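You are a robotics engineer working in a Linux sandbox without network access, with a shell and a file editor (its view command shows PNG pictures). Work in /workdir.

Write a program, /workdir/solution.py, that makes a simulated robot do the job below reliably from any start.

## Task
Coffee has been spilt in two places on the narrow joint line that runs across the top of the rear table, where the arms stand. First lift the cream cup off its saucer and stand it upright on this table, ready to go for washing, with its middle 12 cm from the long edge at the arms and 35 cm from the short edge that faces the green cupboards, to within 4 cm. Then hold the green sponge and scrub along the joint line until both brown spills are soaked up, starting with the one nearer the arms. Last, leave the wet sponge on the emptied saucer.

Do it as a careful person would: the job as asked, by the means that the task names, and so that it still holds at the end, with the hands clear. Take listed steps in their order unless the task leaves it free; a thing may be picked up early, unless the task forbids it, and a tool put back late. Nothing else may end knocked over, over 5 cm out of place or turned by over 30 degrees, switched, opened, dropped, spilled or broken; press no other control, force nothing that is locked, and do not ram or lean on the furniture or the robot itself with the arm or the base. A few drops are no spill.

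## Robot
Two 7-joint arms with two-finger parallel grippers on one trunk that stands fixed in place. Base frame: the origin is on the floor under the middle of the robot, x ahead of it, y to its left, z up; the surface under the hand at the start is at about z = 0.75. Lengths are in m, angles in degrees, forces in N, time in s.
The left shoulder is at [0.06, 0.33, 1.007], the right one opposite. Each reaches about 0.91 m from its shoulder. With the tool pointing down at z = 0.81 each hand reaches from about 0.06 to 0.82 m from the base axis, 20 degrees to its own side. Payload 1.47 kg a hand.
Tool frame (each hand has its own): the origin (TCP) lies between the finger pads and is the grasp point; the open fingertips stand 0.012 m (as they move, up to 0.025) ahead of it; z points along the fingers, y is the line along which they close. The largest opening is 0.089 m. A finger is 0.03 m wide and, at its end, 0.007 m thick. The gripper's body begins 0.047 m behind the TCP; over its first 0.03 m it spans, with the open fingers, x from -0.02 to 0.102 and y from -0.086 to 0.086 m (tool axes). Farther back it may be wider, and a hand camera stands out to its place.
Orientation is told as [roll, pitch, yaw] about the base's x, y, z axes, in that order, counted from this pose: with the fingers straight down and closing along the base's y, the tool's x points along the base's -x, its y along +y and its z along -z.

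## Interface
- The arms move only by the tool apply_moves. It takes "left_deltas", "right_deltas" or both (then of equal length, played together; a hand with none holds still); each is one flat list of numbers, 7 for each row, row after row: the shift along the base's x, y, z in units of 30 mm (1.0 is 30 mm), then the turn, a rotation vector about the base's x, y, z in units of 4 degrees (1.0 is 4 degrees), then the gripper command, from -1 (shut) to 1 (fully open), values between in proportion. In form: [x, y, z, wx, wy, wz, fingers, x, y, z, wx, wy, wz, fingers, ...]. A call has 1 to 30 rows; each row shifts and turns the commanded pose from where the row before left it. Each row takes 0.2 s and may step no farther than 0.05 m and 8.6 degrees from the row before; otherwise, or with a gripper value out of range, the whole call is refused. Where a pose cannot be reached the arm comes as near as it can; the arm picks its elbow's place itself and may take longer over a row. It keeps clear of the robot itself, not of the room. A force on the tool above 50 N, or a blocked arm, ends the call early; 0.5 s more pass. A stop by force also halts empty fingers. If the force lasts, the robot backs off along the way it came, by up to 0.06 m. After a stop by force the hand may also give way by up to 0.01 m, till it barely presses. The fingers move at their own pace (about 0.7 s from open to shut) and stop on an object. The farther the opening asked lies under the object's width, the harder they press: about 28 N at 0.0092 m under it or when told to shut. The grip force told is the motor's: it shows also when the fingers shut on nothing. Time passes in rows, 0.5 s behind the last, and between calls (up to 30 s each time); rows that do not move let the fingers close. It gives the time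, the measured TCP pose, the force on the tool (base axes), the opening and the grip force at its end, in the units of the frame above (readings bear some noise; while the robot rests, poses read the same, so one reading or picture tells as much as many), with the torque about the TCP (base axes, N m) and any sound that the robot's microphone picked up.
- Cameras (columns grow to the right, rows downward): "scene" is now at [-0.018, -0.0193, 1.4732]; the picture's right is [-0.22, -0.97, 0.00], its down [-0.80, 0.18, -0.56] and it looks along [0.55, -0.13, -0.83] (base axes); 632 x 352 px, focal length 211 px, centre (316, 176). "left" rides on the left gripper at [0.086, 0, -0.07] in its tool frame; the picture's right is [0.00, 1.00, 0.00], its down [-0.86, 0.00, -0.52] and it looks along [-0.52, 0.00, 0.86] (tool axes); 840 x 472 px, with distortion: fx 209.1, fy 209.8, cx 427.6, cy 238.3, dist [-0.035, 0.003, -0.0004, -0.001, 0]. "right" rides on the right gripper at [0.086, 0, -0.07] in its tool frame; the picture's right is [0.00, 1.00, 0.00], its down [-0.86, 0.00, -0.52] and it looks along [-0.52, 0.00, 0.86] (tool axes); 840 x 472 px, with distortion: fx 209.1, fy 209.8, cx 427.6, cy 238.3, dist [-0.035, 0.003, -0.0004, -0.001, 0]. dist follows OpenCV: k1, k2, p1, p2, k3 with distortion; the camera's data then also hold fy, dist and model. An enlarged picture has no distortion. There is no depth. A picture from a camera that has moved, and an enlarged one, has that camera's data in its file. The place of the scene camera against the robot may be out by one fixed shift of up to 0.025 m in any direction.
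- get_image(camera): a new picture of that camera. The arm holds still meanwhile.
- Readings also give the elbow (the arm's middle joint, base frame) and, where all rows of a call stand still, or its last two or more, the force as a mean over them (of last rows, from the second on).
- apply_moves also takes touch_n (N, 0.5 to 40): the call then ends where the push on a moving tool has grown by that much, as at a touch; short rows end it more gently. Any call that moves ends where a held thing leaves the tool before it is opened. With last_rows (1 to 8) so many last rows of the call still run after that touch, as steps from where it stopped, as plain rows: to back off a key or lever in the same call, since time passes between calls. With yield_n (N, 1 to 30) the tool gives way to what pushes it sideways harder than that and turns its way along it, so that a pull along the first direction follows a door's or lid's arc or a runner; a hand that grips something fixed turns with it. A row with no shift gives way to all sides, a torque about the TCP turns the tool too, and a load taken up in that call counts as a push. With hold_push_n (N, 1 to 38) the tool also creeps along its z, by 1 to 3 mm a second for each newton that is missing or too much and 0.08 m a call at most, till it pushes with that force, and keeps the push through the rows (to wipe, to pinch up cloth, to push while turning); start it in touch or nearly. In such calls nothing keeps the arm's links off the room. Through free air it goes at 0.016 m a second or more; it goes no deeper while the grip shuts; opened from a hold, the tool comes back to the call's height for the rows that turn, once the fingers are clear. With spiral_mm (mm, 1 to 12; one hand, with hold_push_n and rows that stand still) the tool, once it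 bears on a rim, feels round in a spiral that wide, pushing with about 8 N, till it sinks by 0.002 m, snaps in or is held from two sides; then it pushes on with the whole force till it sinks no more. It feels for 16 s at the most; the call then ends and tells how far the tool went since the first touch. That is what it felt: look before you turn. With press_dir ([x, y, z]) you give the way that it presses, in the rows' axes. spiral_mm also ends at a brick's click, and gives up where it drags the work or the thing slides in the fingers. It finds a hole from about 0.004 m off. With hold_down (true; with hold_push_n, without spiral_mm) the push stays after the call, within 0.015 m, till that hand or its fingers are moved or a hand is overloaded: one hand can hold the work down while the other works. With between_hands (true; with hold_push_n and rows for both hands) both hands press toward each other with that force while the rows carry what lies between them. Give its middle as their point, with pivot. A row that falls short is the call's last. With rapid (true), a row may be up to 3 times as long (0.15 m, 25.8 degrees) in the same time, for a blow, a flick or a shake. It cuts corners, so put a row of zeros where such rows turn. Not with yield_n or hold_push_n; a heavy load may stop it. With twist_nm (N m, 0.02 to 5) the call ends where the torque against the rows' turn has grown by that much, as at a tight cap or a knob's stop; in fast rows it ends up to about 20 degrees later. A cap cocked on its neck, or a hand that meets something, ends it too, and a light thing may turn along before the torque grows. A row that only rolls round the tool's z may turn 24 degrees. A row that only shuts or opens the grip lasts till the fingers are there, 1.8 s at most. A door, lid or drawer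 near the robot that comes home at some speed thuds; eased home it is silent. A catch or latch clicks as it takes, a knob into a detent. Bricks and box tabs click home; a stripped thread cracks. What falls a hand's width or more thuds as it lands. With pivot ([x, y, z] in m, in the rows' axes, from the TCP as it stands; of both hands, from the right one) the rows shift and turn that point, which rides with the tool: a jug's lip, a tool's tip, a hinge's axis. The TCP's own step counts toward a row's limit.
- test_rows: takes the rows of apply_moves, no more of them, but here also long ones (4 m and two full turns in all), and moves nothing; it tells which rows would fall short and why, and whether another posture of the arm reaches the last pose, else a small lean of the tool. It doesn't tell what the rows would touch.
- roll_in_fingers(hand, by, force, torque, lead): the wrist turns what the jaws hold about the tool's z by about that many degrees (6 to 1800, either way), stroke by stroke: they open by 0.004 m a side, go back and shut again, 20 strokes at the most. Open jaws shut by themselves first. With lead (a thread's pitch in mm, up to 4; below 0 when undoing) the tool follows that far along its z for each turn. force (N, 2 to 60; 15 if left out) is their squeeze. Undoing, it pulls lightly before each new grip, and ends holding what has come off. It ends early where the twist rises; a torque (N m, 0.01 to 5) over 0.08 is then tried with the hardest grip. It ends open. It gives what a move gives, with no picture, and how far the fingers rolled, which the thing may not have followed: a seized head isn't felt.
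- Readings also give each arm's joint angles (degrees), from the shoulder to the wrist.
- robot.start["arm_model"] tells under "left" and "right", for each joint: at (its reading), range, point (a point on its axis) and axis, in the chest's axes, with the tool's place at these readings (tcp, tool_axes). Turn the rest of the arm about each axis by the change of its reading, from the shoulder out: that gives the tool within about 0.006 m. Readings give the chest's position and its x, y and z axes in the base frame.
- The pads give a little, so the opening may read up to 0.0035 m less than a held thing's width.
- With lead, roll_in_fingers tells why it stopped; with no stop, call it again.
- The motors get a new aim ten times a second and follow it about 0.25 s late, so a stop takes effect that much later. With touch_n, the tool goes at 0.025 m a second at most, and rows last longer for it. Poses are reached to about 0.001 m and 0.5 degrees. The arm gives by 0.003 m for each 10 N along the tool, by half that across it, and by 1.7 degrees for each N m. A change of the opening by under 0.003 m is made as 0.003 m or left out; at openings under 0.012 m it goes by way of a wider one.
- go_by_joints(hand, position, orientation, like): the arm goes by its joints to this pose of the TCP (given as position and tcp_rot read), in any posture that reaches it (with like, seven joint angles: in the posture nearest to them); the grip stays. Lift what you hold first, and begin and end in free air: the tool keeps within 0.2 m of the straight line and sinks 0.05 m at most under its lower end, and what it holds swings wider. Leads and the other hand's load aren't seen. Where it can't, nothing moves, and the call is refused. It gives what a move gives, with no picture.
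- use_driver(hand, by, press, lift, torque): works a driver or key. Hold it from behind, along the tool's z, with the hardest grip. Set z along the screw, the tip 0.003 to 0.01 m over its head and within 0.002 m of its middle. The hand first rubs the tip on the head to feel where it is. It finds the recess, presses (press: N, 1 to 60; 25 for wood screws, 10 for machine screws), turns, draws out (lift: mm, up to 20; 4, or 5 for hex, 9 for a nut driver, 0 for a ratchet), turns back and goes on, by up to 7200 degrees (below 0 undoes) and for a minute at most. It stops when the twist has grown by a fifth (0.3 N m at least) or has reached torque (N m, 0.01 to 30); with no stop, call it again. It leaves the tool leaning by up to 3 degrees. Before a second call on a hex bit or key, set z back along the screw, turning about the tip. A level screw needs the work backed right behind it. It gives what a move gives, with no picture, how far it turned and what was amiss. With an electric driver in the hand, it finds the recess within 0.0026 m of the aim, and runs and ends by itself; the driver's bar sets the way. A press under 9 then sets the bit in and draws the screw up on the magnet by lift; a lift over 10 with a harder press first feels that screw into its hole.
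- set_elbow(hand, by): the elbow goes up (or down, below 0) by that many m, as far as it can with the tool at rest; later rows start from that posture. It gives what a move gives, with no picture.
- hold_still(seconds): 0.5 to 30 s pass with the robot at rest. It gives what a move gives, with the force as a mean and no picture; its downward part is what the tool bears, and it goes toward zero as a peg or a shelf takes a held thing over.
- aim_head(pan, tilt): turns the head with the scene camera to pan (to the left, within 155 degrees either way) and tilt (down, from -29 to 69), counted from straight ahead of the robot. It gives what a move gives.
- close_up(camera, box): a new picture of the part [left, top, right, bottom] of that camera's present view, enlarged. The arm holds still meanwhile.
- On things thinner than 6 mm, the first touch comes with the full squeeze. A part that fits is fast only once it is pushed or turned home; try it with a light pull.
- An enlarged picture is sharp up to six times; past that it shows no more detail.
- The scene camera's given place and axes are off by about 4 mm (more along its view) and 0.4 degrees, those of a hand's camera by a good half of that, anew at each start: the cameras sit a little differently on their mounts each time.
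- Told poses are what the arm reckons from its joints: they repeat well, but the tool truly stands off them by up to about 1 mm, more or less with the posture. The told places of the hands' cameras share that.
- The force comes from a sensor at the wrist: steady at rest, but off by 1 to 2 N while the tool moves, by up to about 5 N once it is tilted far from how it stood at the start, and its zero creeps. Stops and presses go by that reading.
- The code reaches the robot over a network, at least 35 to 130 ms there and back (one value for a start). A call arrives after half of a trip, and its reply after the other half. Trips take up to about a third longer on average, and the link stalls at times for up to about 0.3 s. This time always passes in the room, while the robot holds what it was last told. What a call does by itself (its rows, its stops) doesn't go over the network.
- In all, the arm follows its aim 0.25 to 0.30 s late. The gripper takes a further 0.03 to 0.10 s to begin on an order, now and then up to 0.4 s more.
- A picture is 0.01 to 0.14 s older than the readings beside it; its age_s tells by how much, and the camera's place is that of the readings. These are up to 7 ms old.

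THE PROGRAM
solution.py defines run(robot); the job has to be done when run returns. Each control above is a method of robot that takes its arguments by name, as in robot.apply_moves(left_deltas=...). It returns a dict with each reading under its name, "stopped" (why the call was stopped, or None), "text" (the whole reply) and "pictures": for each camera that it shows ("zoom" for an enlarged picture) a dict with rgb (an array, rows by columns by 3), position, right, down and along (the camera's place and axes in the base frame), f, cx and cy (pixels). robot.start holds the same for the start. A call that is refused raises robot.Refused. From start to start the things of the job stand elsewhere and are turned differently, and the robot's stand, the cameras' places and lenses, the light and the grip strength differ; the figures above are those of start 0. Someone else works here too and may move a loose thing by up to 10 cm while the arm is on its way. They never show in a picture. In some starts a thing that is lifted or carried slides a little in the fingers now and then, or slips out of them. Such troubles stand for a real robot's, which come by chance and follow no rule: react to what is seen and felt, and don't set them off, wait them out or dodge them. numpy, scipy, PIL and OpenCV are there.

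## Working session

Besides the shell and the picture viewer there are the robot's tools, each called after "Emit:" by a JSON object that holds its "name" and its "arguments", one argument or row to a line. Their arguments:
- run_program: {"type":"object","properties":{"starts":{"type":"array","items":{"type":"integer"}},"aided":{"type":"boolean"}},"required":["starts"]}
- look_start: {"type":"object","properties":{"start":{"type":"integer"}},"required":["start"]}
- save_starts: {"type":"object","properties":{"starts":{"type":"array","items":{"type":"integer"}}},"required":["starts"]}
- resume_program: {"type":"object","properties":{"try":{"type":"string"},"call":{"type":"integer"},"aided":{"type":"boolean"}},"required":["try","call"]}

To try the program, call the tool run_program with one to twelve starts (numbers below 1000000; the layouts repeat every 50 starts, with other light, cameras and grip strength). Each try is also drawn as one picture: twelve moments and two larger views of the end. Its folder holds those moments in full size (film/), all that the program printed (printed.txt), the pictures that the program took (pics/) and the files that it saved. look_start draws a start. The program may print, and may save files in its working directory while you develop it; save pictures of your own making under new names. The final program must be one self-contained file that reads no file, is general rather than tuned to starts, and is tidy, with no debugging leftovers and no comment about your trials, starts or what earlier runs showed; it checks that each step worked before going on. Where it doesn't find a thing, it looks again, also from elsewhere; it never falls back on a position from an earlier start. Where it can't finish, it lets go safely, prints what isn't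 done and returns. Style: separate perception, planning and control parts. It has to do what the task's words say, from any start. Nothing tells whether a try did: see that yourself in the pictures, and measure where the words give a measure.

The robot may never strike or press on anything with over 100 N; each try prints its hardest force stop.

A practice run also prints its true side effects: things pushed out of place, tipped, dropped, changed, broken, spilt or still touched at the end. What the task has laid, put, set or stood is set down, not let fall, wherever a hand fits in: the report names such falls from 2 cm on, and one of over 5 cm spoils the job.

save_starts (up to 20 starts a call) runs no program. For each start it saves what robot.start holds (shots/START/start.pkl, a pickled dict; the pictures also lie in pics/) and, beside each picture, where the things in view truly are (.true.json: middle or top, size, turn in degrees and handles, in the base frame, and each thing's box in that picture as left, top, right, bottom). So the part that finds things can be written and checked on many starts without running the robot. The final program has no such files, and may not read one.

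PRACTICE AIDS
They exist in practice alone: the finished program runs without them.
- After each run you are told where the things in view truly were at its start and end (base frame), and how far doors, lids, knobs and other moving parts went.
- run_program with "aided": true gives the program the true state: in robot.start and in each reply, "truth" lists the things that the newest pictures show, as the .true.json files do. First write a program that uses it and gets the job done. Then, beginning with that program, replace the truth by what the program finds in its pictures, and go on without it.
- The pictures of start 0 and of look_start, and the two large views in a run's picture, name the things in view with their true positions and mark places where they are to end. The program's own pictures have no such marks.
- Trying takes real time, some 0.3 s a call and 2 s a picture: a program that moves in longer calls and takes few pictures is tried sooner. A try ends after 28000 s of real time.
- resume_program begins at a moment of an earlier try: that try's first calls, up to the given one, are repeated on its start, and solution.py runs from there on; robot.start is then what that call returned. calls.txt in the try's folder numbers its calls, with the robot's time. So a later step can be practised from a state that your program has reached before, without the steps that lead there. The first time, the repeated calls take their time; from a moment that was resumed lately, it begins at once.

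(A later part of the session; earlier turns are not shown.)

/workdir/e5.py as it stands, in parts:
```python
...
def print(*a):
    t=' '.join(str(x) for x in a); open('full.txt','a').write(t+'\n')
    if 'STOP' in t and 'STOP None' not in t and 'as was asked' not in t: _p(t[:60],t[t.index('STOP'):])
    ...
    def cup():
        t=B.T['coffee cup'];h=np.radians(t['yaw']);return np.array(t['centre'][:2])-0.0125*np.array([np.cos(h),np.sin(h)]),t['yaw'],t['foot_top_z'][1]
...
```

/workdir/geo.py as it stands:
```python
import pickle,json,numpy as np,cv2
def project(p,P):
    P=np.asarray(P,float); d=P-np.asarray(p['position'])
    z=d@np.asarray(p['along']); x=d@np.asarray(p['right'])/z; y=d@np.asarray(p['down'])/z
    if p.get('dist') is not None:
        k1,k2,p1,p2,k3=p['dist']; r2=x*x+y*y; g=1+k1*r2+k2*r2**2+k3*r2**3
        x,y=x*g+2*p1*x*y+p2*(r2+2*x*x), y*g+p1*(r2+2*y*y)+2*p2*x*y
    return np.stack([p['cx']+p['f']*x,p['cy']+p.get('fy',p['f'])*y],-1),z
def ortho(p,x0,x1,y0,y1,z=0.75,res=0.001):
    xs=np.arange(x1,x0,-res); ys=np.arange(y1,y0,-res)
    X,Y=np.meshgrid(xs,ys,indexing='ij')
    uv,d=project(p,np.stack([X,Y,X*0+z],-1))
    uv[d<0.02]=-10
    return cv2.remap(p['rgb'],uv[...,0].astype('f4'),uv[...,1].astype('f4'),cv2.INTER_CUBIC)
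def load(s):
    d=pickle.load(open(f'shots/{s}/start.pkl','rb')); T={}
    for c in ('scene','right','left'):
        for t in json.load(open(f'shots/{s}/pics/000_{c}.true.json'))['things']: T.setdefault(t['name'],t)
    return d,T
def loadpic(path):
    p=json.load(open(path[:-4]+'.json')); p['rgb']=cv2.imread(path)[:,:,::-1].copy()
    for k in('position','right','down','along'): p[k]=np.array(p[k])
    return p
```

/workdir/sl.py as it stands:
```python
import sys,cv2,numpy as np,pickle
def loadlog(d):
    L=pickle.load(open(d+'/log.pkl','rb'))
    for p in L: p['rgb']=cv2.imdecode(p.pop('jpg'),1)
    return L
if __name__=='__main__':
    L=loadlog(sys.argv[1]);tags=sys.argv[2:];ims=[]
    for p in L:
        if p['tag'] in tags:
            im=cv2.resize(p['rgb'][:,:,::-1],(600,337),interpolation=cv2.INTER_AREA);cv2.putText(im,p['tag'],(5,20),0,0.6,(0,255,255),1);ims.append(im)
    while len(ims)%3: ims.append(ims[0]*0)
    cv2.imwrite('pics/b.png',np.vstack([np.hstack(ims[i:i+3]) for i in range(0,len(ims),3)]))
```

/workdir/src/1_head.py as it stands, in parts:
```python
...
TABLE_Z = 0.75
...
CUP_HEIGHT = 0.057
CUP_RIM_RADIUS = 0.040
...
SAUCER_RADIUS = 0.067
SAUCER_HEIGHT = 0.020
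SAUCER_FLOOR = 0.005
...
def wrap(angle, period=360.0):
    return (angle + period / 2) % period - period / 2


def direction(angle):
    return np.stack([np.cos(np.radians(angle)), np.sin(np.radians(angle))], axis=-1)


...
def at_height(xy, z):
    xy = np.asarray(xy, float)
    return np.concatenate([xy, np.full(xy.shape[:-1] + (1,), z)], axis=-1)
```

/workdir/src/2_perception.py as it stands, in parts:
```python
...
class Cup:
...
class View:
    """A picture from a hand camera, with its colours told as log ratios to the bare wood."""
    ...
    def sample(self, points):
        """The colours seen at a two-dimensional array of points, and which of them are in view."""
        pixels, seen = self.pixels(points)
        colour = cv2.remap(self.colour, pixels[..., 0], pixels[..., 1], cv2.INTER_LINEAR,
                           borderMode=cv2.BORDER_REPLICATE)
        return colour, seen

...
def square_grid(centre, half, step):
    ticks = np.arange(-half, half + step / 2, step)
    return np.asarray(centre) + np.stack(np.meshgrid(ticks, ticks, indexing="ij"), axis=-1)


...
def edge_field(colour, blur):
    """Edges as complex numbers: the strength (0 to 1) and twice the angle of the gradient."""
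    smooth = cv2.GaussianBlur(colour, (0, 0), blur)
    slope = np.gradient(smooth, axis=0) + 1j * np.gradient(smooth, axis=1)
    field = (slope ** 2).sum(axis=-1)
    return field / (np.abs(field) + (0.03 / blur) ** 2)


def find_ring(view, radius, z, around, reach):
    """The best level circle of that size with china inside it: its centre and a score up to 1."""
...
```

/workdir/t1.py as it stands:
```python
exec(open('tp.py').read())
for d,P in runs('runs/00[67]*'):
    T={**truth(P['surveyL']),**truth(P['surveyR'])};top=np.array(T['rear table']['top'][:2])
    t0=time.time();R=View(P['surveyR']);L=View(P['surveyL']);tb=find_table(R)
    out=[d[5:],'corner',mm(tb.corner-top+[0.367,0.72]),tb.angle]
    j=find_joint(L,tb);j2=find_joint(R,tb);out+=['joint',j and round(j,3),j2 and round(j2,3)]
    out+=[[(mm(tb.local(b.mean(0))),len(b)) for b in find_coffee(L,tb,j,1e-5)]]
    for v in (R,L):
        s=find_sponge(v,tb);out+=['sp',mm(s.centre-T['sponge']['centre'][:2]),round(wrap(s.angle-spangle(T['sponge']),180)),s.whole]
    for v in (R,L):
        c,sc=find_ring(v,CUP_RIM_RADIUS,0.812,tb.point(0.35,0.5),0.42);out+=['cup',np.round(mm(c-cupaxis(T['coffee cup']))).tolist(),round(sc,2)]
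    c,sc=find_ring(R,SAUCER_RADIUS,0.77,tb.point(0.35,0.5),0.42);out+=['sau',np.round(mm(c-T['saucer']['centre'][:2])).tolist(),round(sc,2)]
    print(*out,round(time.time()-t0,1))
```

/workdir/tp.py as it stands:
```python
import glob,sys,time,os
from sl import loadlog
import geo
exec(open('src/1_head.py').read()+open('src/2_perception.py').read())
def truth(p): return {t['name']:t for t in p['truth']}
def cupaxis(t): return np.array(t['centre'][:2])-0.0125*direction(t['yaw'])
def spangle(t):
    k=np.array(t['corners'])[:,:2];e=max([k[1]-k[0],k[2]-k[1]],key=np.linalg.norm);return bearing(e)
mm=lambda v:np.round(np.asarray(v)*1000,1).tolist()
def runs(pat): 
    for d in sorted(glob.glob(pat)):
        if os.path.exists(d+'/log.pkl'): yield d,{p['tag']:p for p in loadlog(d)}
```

```bash
cd /workdir; cat > e.py <<'E'
exec(open('tp.py').read())
ims=[]
for d,P in runs('runs/006*'):
    for tag in ('surveyR','surveyL'):
        v=View(P[tag]);g=square_grid((0.5,0.0),0.6,0.002)[::-1,::-1][75:-75];c,seen=v.sample(at_height(g,0.75))
        im=np.clip(np.exp(c)*150,0,255)[:,:,::-1].copy();im[~seen]*=0.4;im[~seen,2]+=80
        ims.append(im)
cv2.imwrite('pics/a.png',np.vstack([np.hstack(ims[:2]),np.hstack(ims[2:])]).astype('u1'))
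E
python3 e.py
```

```text
(no output)
```

View /workdir/pics/a.png

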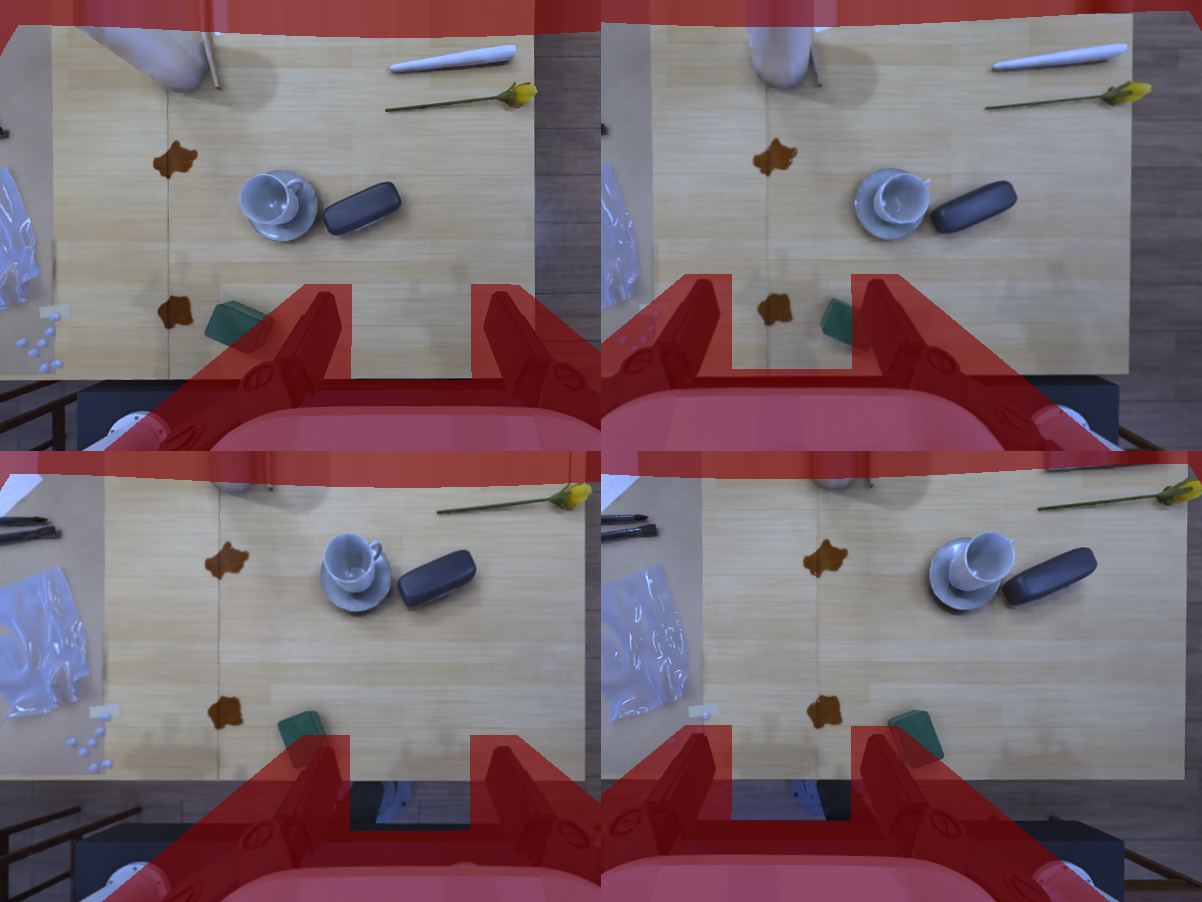

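```bash
cd /workdir; sed -i 's/tb=find_table(R)/tb=find_table(R) or Table(top-[0.367,0.72],0.0)/' t1.py; python3 t1.py
```

```text
006_start14 corner [0.0, 0.0] 0.0 joint 0.737 0.735 [([444.9, 723.3], 1607), ([142.3, 721.5], 1467)] sp [-0.6, 11.3] 1 False sp [10.8, 15.8] -89 False cup [-1.0, -1.0] 0.78 cup [1.0, 3.0] 0.81 sau [0.0, -2.0] 0.82 0.9
006_start18 corner [-0.9, 1.2] -0.25 joint 0.737 0.731 [([442.4, 723.2], 1691), ([137.1, 721.6], 1517)] sp [21.2, 10.7] 89 False sp [17.1, -13.8] 31 False cup [0.0, -2.0] 0.8 cup [0.0, -0.0] 0.83 sau [-3.0, -2.0] 0.67 0.7
007_start0 corner [0.0, 0.0] 0.0 joint 0.733 0.731 [([443.0, 721.6], 1625), ([143.4, 721.5], 1476)] sp [-1.5, 6.0] 1 False sp [3.7, 0.7] 1 True cup [-7.0, -1.0] 0.82 cup [1.0, 3.0] 0.82 sau [-4.0, -2.0] 0.87 0.8Traceback (most recent call last):
  File "/workdir/t1.py", line 9, in <module>
    s=find_sponge(v,tb);out+=['sp',mm(s.centre-T['sponge']['centre'][:2]),round(wrap(s.angle-spangle(T['sponge']),180)),s.whole]
                                      ^^^^^^^^
AttributeError: 'NoneType' object has no attribute 'centre'
```

```bash
cd /workdir; cat >> src/2_perception.py <<'E'
def find_cup(view, around, reach):
    """The rim of the upright cup, whether it stands on the table or on its saucer."""
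    heights = TABLE_Z + CUP_HEIGHT + np.array([0.0, SAUCER_FLOOR, 0.012])
    rings = [(*find_ring(view, CUP_RIM_RADIUS, z, around, reach), z) for z in heights]
    centre, score, z = max(rings, key=lambda ring: ring[1])
    return Cup(centre, z) if score > 0.45 else None


def find_saucer(view, around, reach):
    centre, score = find_ring(view, SAUCER_RADIUS, TABLE_Z + SAUCER_HEIGHT, around, reach)
    return centre if score > 0.4 else None


def handle_evidence(view, cup):
    """For each degree round the cup, how well two edges stand out from it side by side."""
    step = 0.0005
    grid = square_grid(cup.centre, 0.075, step)
    colour, seen = view.sample(at_height(grid, cup.rim_z - 0.009))
    field = edge_field(colour, 1.5) * seen
    angles = np.arange(360.0)[:, None]
    outward = direction(angles) * np.arange(0.049, 0.062, 0.001)[:, None]
    flanks = []
    for offset in (-0.0035, 0.0035):
        index = (cup.centre + outward + offset * direction(angles + 90) - grid[0, 0]) / step
        edges = ndimage.map_coordinates(field, np.moveaxis(index, -1, 0), order=1)
        along = -(edges * np.exp(-2j * np.radians(angles))).real.mean(axis=1)
        flanks.append(ndimage.maximum_filter1d(along, 3, mode="wrap"))
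    return np.minimum(*flanks)


def finger_offset(views_and_poses):
    """How far along the tool's y the middle between the open fingers appears to lie.

    This is the camera's mounting error. The fingers are what stays dark in all the pictures.
    """
    step = 0.0002
    across, down = np.meshgrid(np.arange(-0.065, 0.0651, step), np.arange(-0.006, 0.012, step))
    in_tool = np.stack([np.full_like(across, 0.015), across, down], axis=-1)
    light = np.max([view.sample(position + in_tool @ axes.T)[0][..., 0]
                    for view, position, axes in views_and_poses], axis=0)
    dark = np.clip((-0.7 - light) / 0.5, 0, 1)
    shifts = np.arange(-80, 81)
    overlap = [(dark * np.roll(dark[:, ::-1], shift, axis=1)).sum() for shift in shifts]
    return shifts[np.argmax(overlap)] * step / 2


E
cat > t2.py <<'E'
exec(open('tp.py').read())
ims=[]
for d,P in runs('runs/00[67]*'):
    out=[d[5:]]
    V={t:View(P[t]) for t in ('surveyR','cupA','cupB','cupC','cupD','placed')}
    off=finger_offset([(V[t],P[t]['tcp'],P[t]['R']) for t in ('surveyR','cupB')]);out+=['off',mm(off),mm(finger_offset([(V[t],P[t]['tcp'],P[t]['R']) for t in V]))]
    for t in ('cupB','cupC','cupD','placed'):
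        T=truth(P[t]);ax=cupaxis(T['coffee cup']) if t=='placed' else np.array(T['saucer']['centre'][:2])
        c=find_cup(V[t],ax+[0.01,0.01],0.05)
        if c is None: out+=[t,None];continue
        e=(c.centre-ax)@P[t]['R'][:2,:2];sc=find_ring(V[t],CUP_RIM_RADIUS,c.rim_z,ax,0.02)[1]
        h=handle_evidence(V[t],c);a=h.argmax()
        out+=['|',mm(e-[0,off]),round(c.rim_z,3),round(sc,2),'h',round(wrap(a-T['coffee cup']['yaw'])),round(h.max(),2),round(np.roll(h,-a)[25:-25].max(),2)]
    print(*out)
E
python3 t2.py
```

```text
006_start14 off 1.3 1.3 | [-1.3, -1.9] 0.812 0.81 h 0 0.62 0.41 | [0.1, 0.9] 0.812 0.8 h -1 0.89 0.08 | [0.6, 1.8] 0.812 0.81 h 0 0.87 0.23 | [3.7, 1.2] 0.812 0.87 h 0 0.83 0.3
006_start18 off 3.3 3.0 | [-2.5, -1.3] 0.812 0.83 h 0 0.68 0.46 | [-0.7, -0.6] 0.812 0.81 h 0 0.87 0.18 | [-0.7, -0.6] 0.812 0.79 h 0 0.89 0.08 | [2.0, 0.2] 0.812 0.88 h 1 0.89 0.23
007_start0 off -1.0 -0.6 | [-4.2, -1.7] 0.807 0.81 h -1 0.59 0.4 | [-0.9, 1.5] 0.812 0.79 h 0 0.85 0.13 | [1.4, 1.4] 0.812 0.76 h -1 0.76 0.19 | [-0.9, 1.5] 0.807 0.87 h 0 0.92 0.28
007_start1 off 0.1 0.0 | [-2.6, -1.3] 0.812 0.84 h -26 0.5 0.45 | [-0.9, 0.4] 0.812 0.82 h 1 0.93 0.1 | [-0.9, 0.4] 0.812 0.8 h 1 0.9 0.24 | [-1.4, -0.5] 0.812 0.86 h -2 0.6 0.28
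007_start11 off -0.1 -0.3 | [0.3, -2.1] 0.812 0.82 h 0 0.78 0.45 | [0.0, 0.1] 0.812 0.79 h 1 0.9 -0.0 | [-0.5, -0.8] 0.812 0.76 h 0 0.93 0.21 | [4.4, -0.2] 0.812 0.87 h 0 0.84 0.17
007_start12 off -0.1 0.1 | [0.3, -2.1] 0.812 0.82 h -1 0.66 0.29 | [-0.4, 1.5] 0.812 0.81 h 0 0.75 0.18 | [-0.4, 1.5] 0.812 0.81 h 0 0.84 0.16 | [3.7, 2.6] 0.812 0.87 h 0 0.78 0.31
007_start2 off -1.5 -0.9 | [-0.1, -1.7] 0.812 0.8 h -1 0.59 0.39 | [5.3, 0.7] 0.819 0.83 h -1 0.76 0.25 | [6.2, 0.3] 0.819 0.8 h -1 0.69 0.36 | [2.7, 2.2] 0.812 0.88 h 1 0.92 0.46
007_start3 off -0.1 -0.4 | [1.9, -0.6] 0.812 0.82 h -1 0.68 0.34 | [5.8, 0.2] 0.819 0.78 h -2 0.62 0.17 | [0.0, 0.1] 0.812 0.77 h -1 0.9 0.13 | [3.2, 1.7] 0.812 0.86 h 1 0.92 0.21
007_start5 off -0.9 -0.3 | [-2.0, -1.6] 0.812 0.81 h -1 0.74 0.5 | [3.1, 0.3] 0.819 0.79 h -1 0.64 0.24 | [-1.2, 2.8] 0.812 0.78 h 0 0.9 0.14 | [2.7, 1.6] 0.812 0.86 h 0 0.81 0.17
007_start6 off -3.3 -2.4 | [0.1, -2.1] 0.812 0.8 h -28 0.69 0.67 | [-1.5, 0.7] 0.812 0.8 h 0 0.83 0.14 | [-1.0, 1.6] 0.812 0.8 h 0 0.77 0.13 | [1.6, 0.1] 0.812 0.86 h 0 0.76 0.44
007_start7 off -2.2 -2.0 | [-1.4, -1.6] 0.807 0.81 h 0 0.38 0.37 | [-0.1, -0.0] 0.812 0.81 h 1 0.86 0.31 | [1.2, 0.3] 0.812 0.78 h 0 0.81 0.02 | [4.3, -0.3] 0.812 0.86 h -1 0.72 0.51
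007_start8 off -2.7 -2.9 | [1.2, 0.1] 0.812 0.81 h -23 0.65 0.53 | [1.2, 0.8] 0.812 0.81 h 0 0.9 0.12 | [1.2, 0.8] 0.812 0.81 h 0 0.88 0.18 | [5.2, -0.3] 0.812 0.88 h 0 0.83 0.26
```

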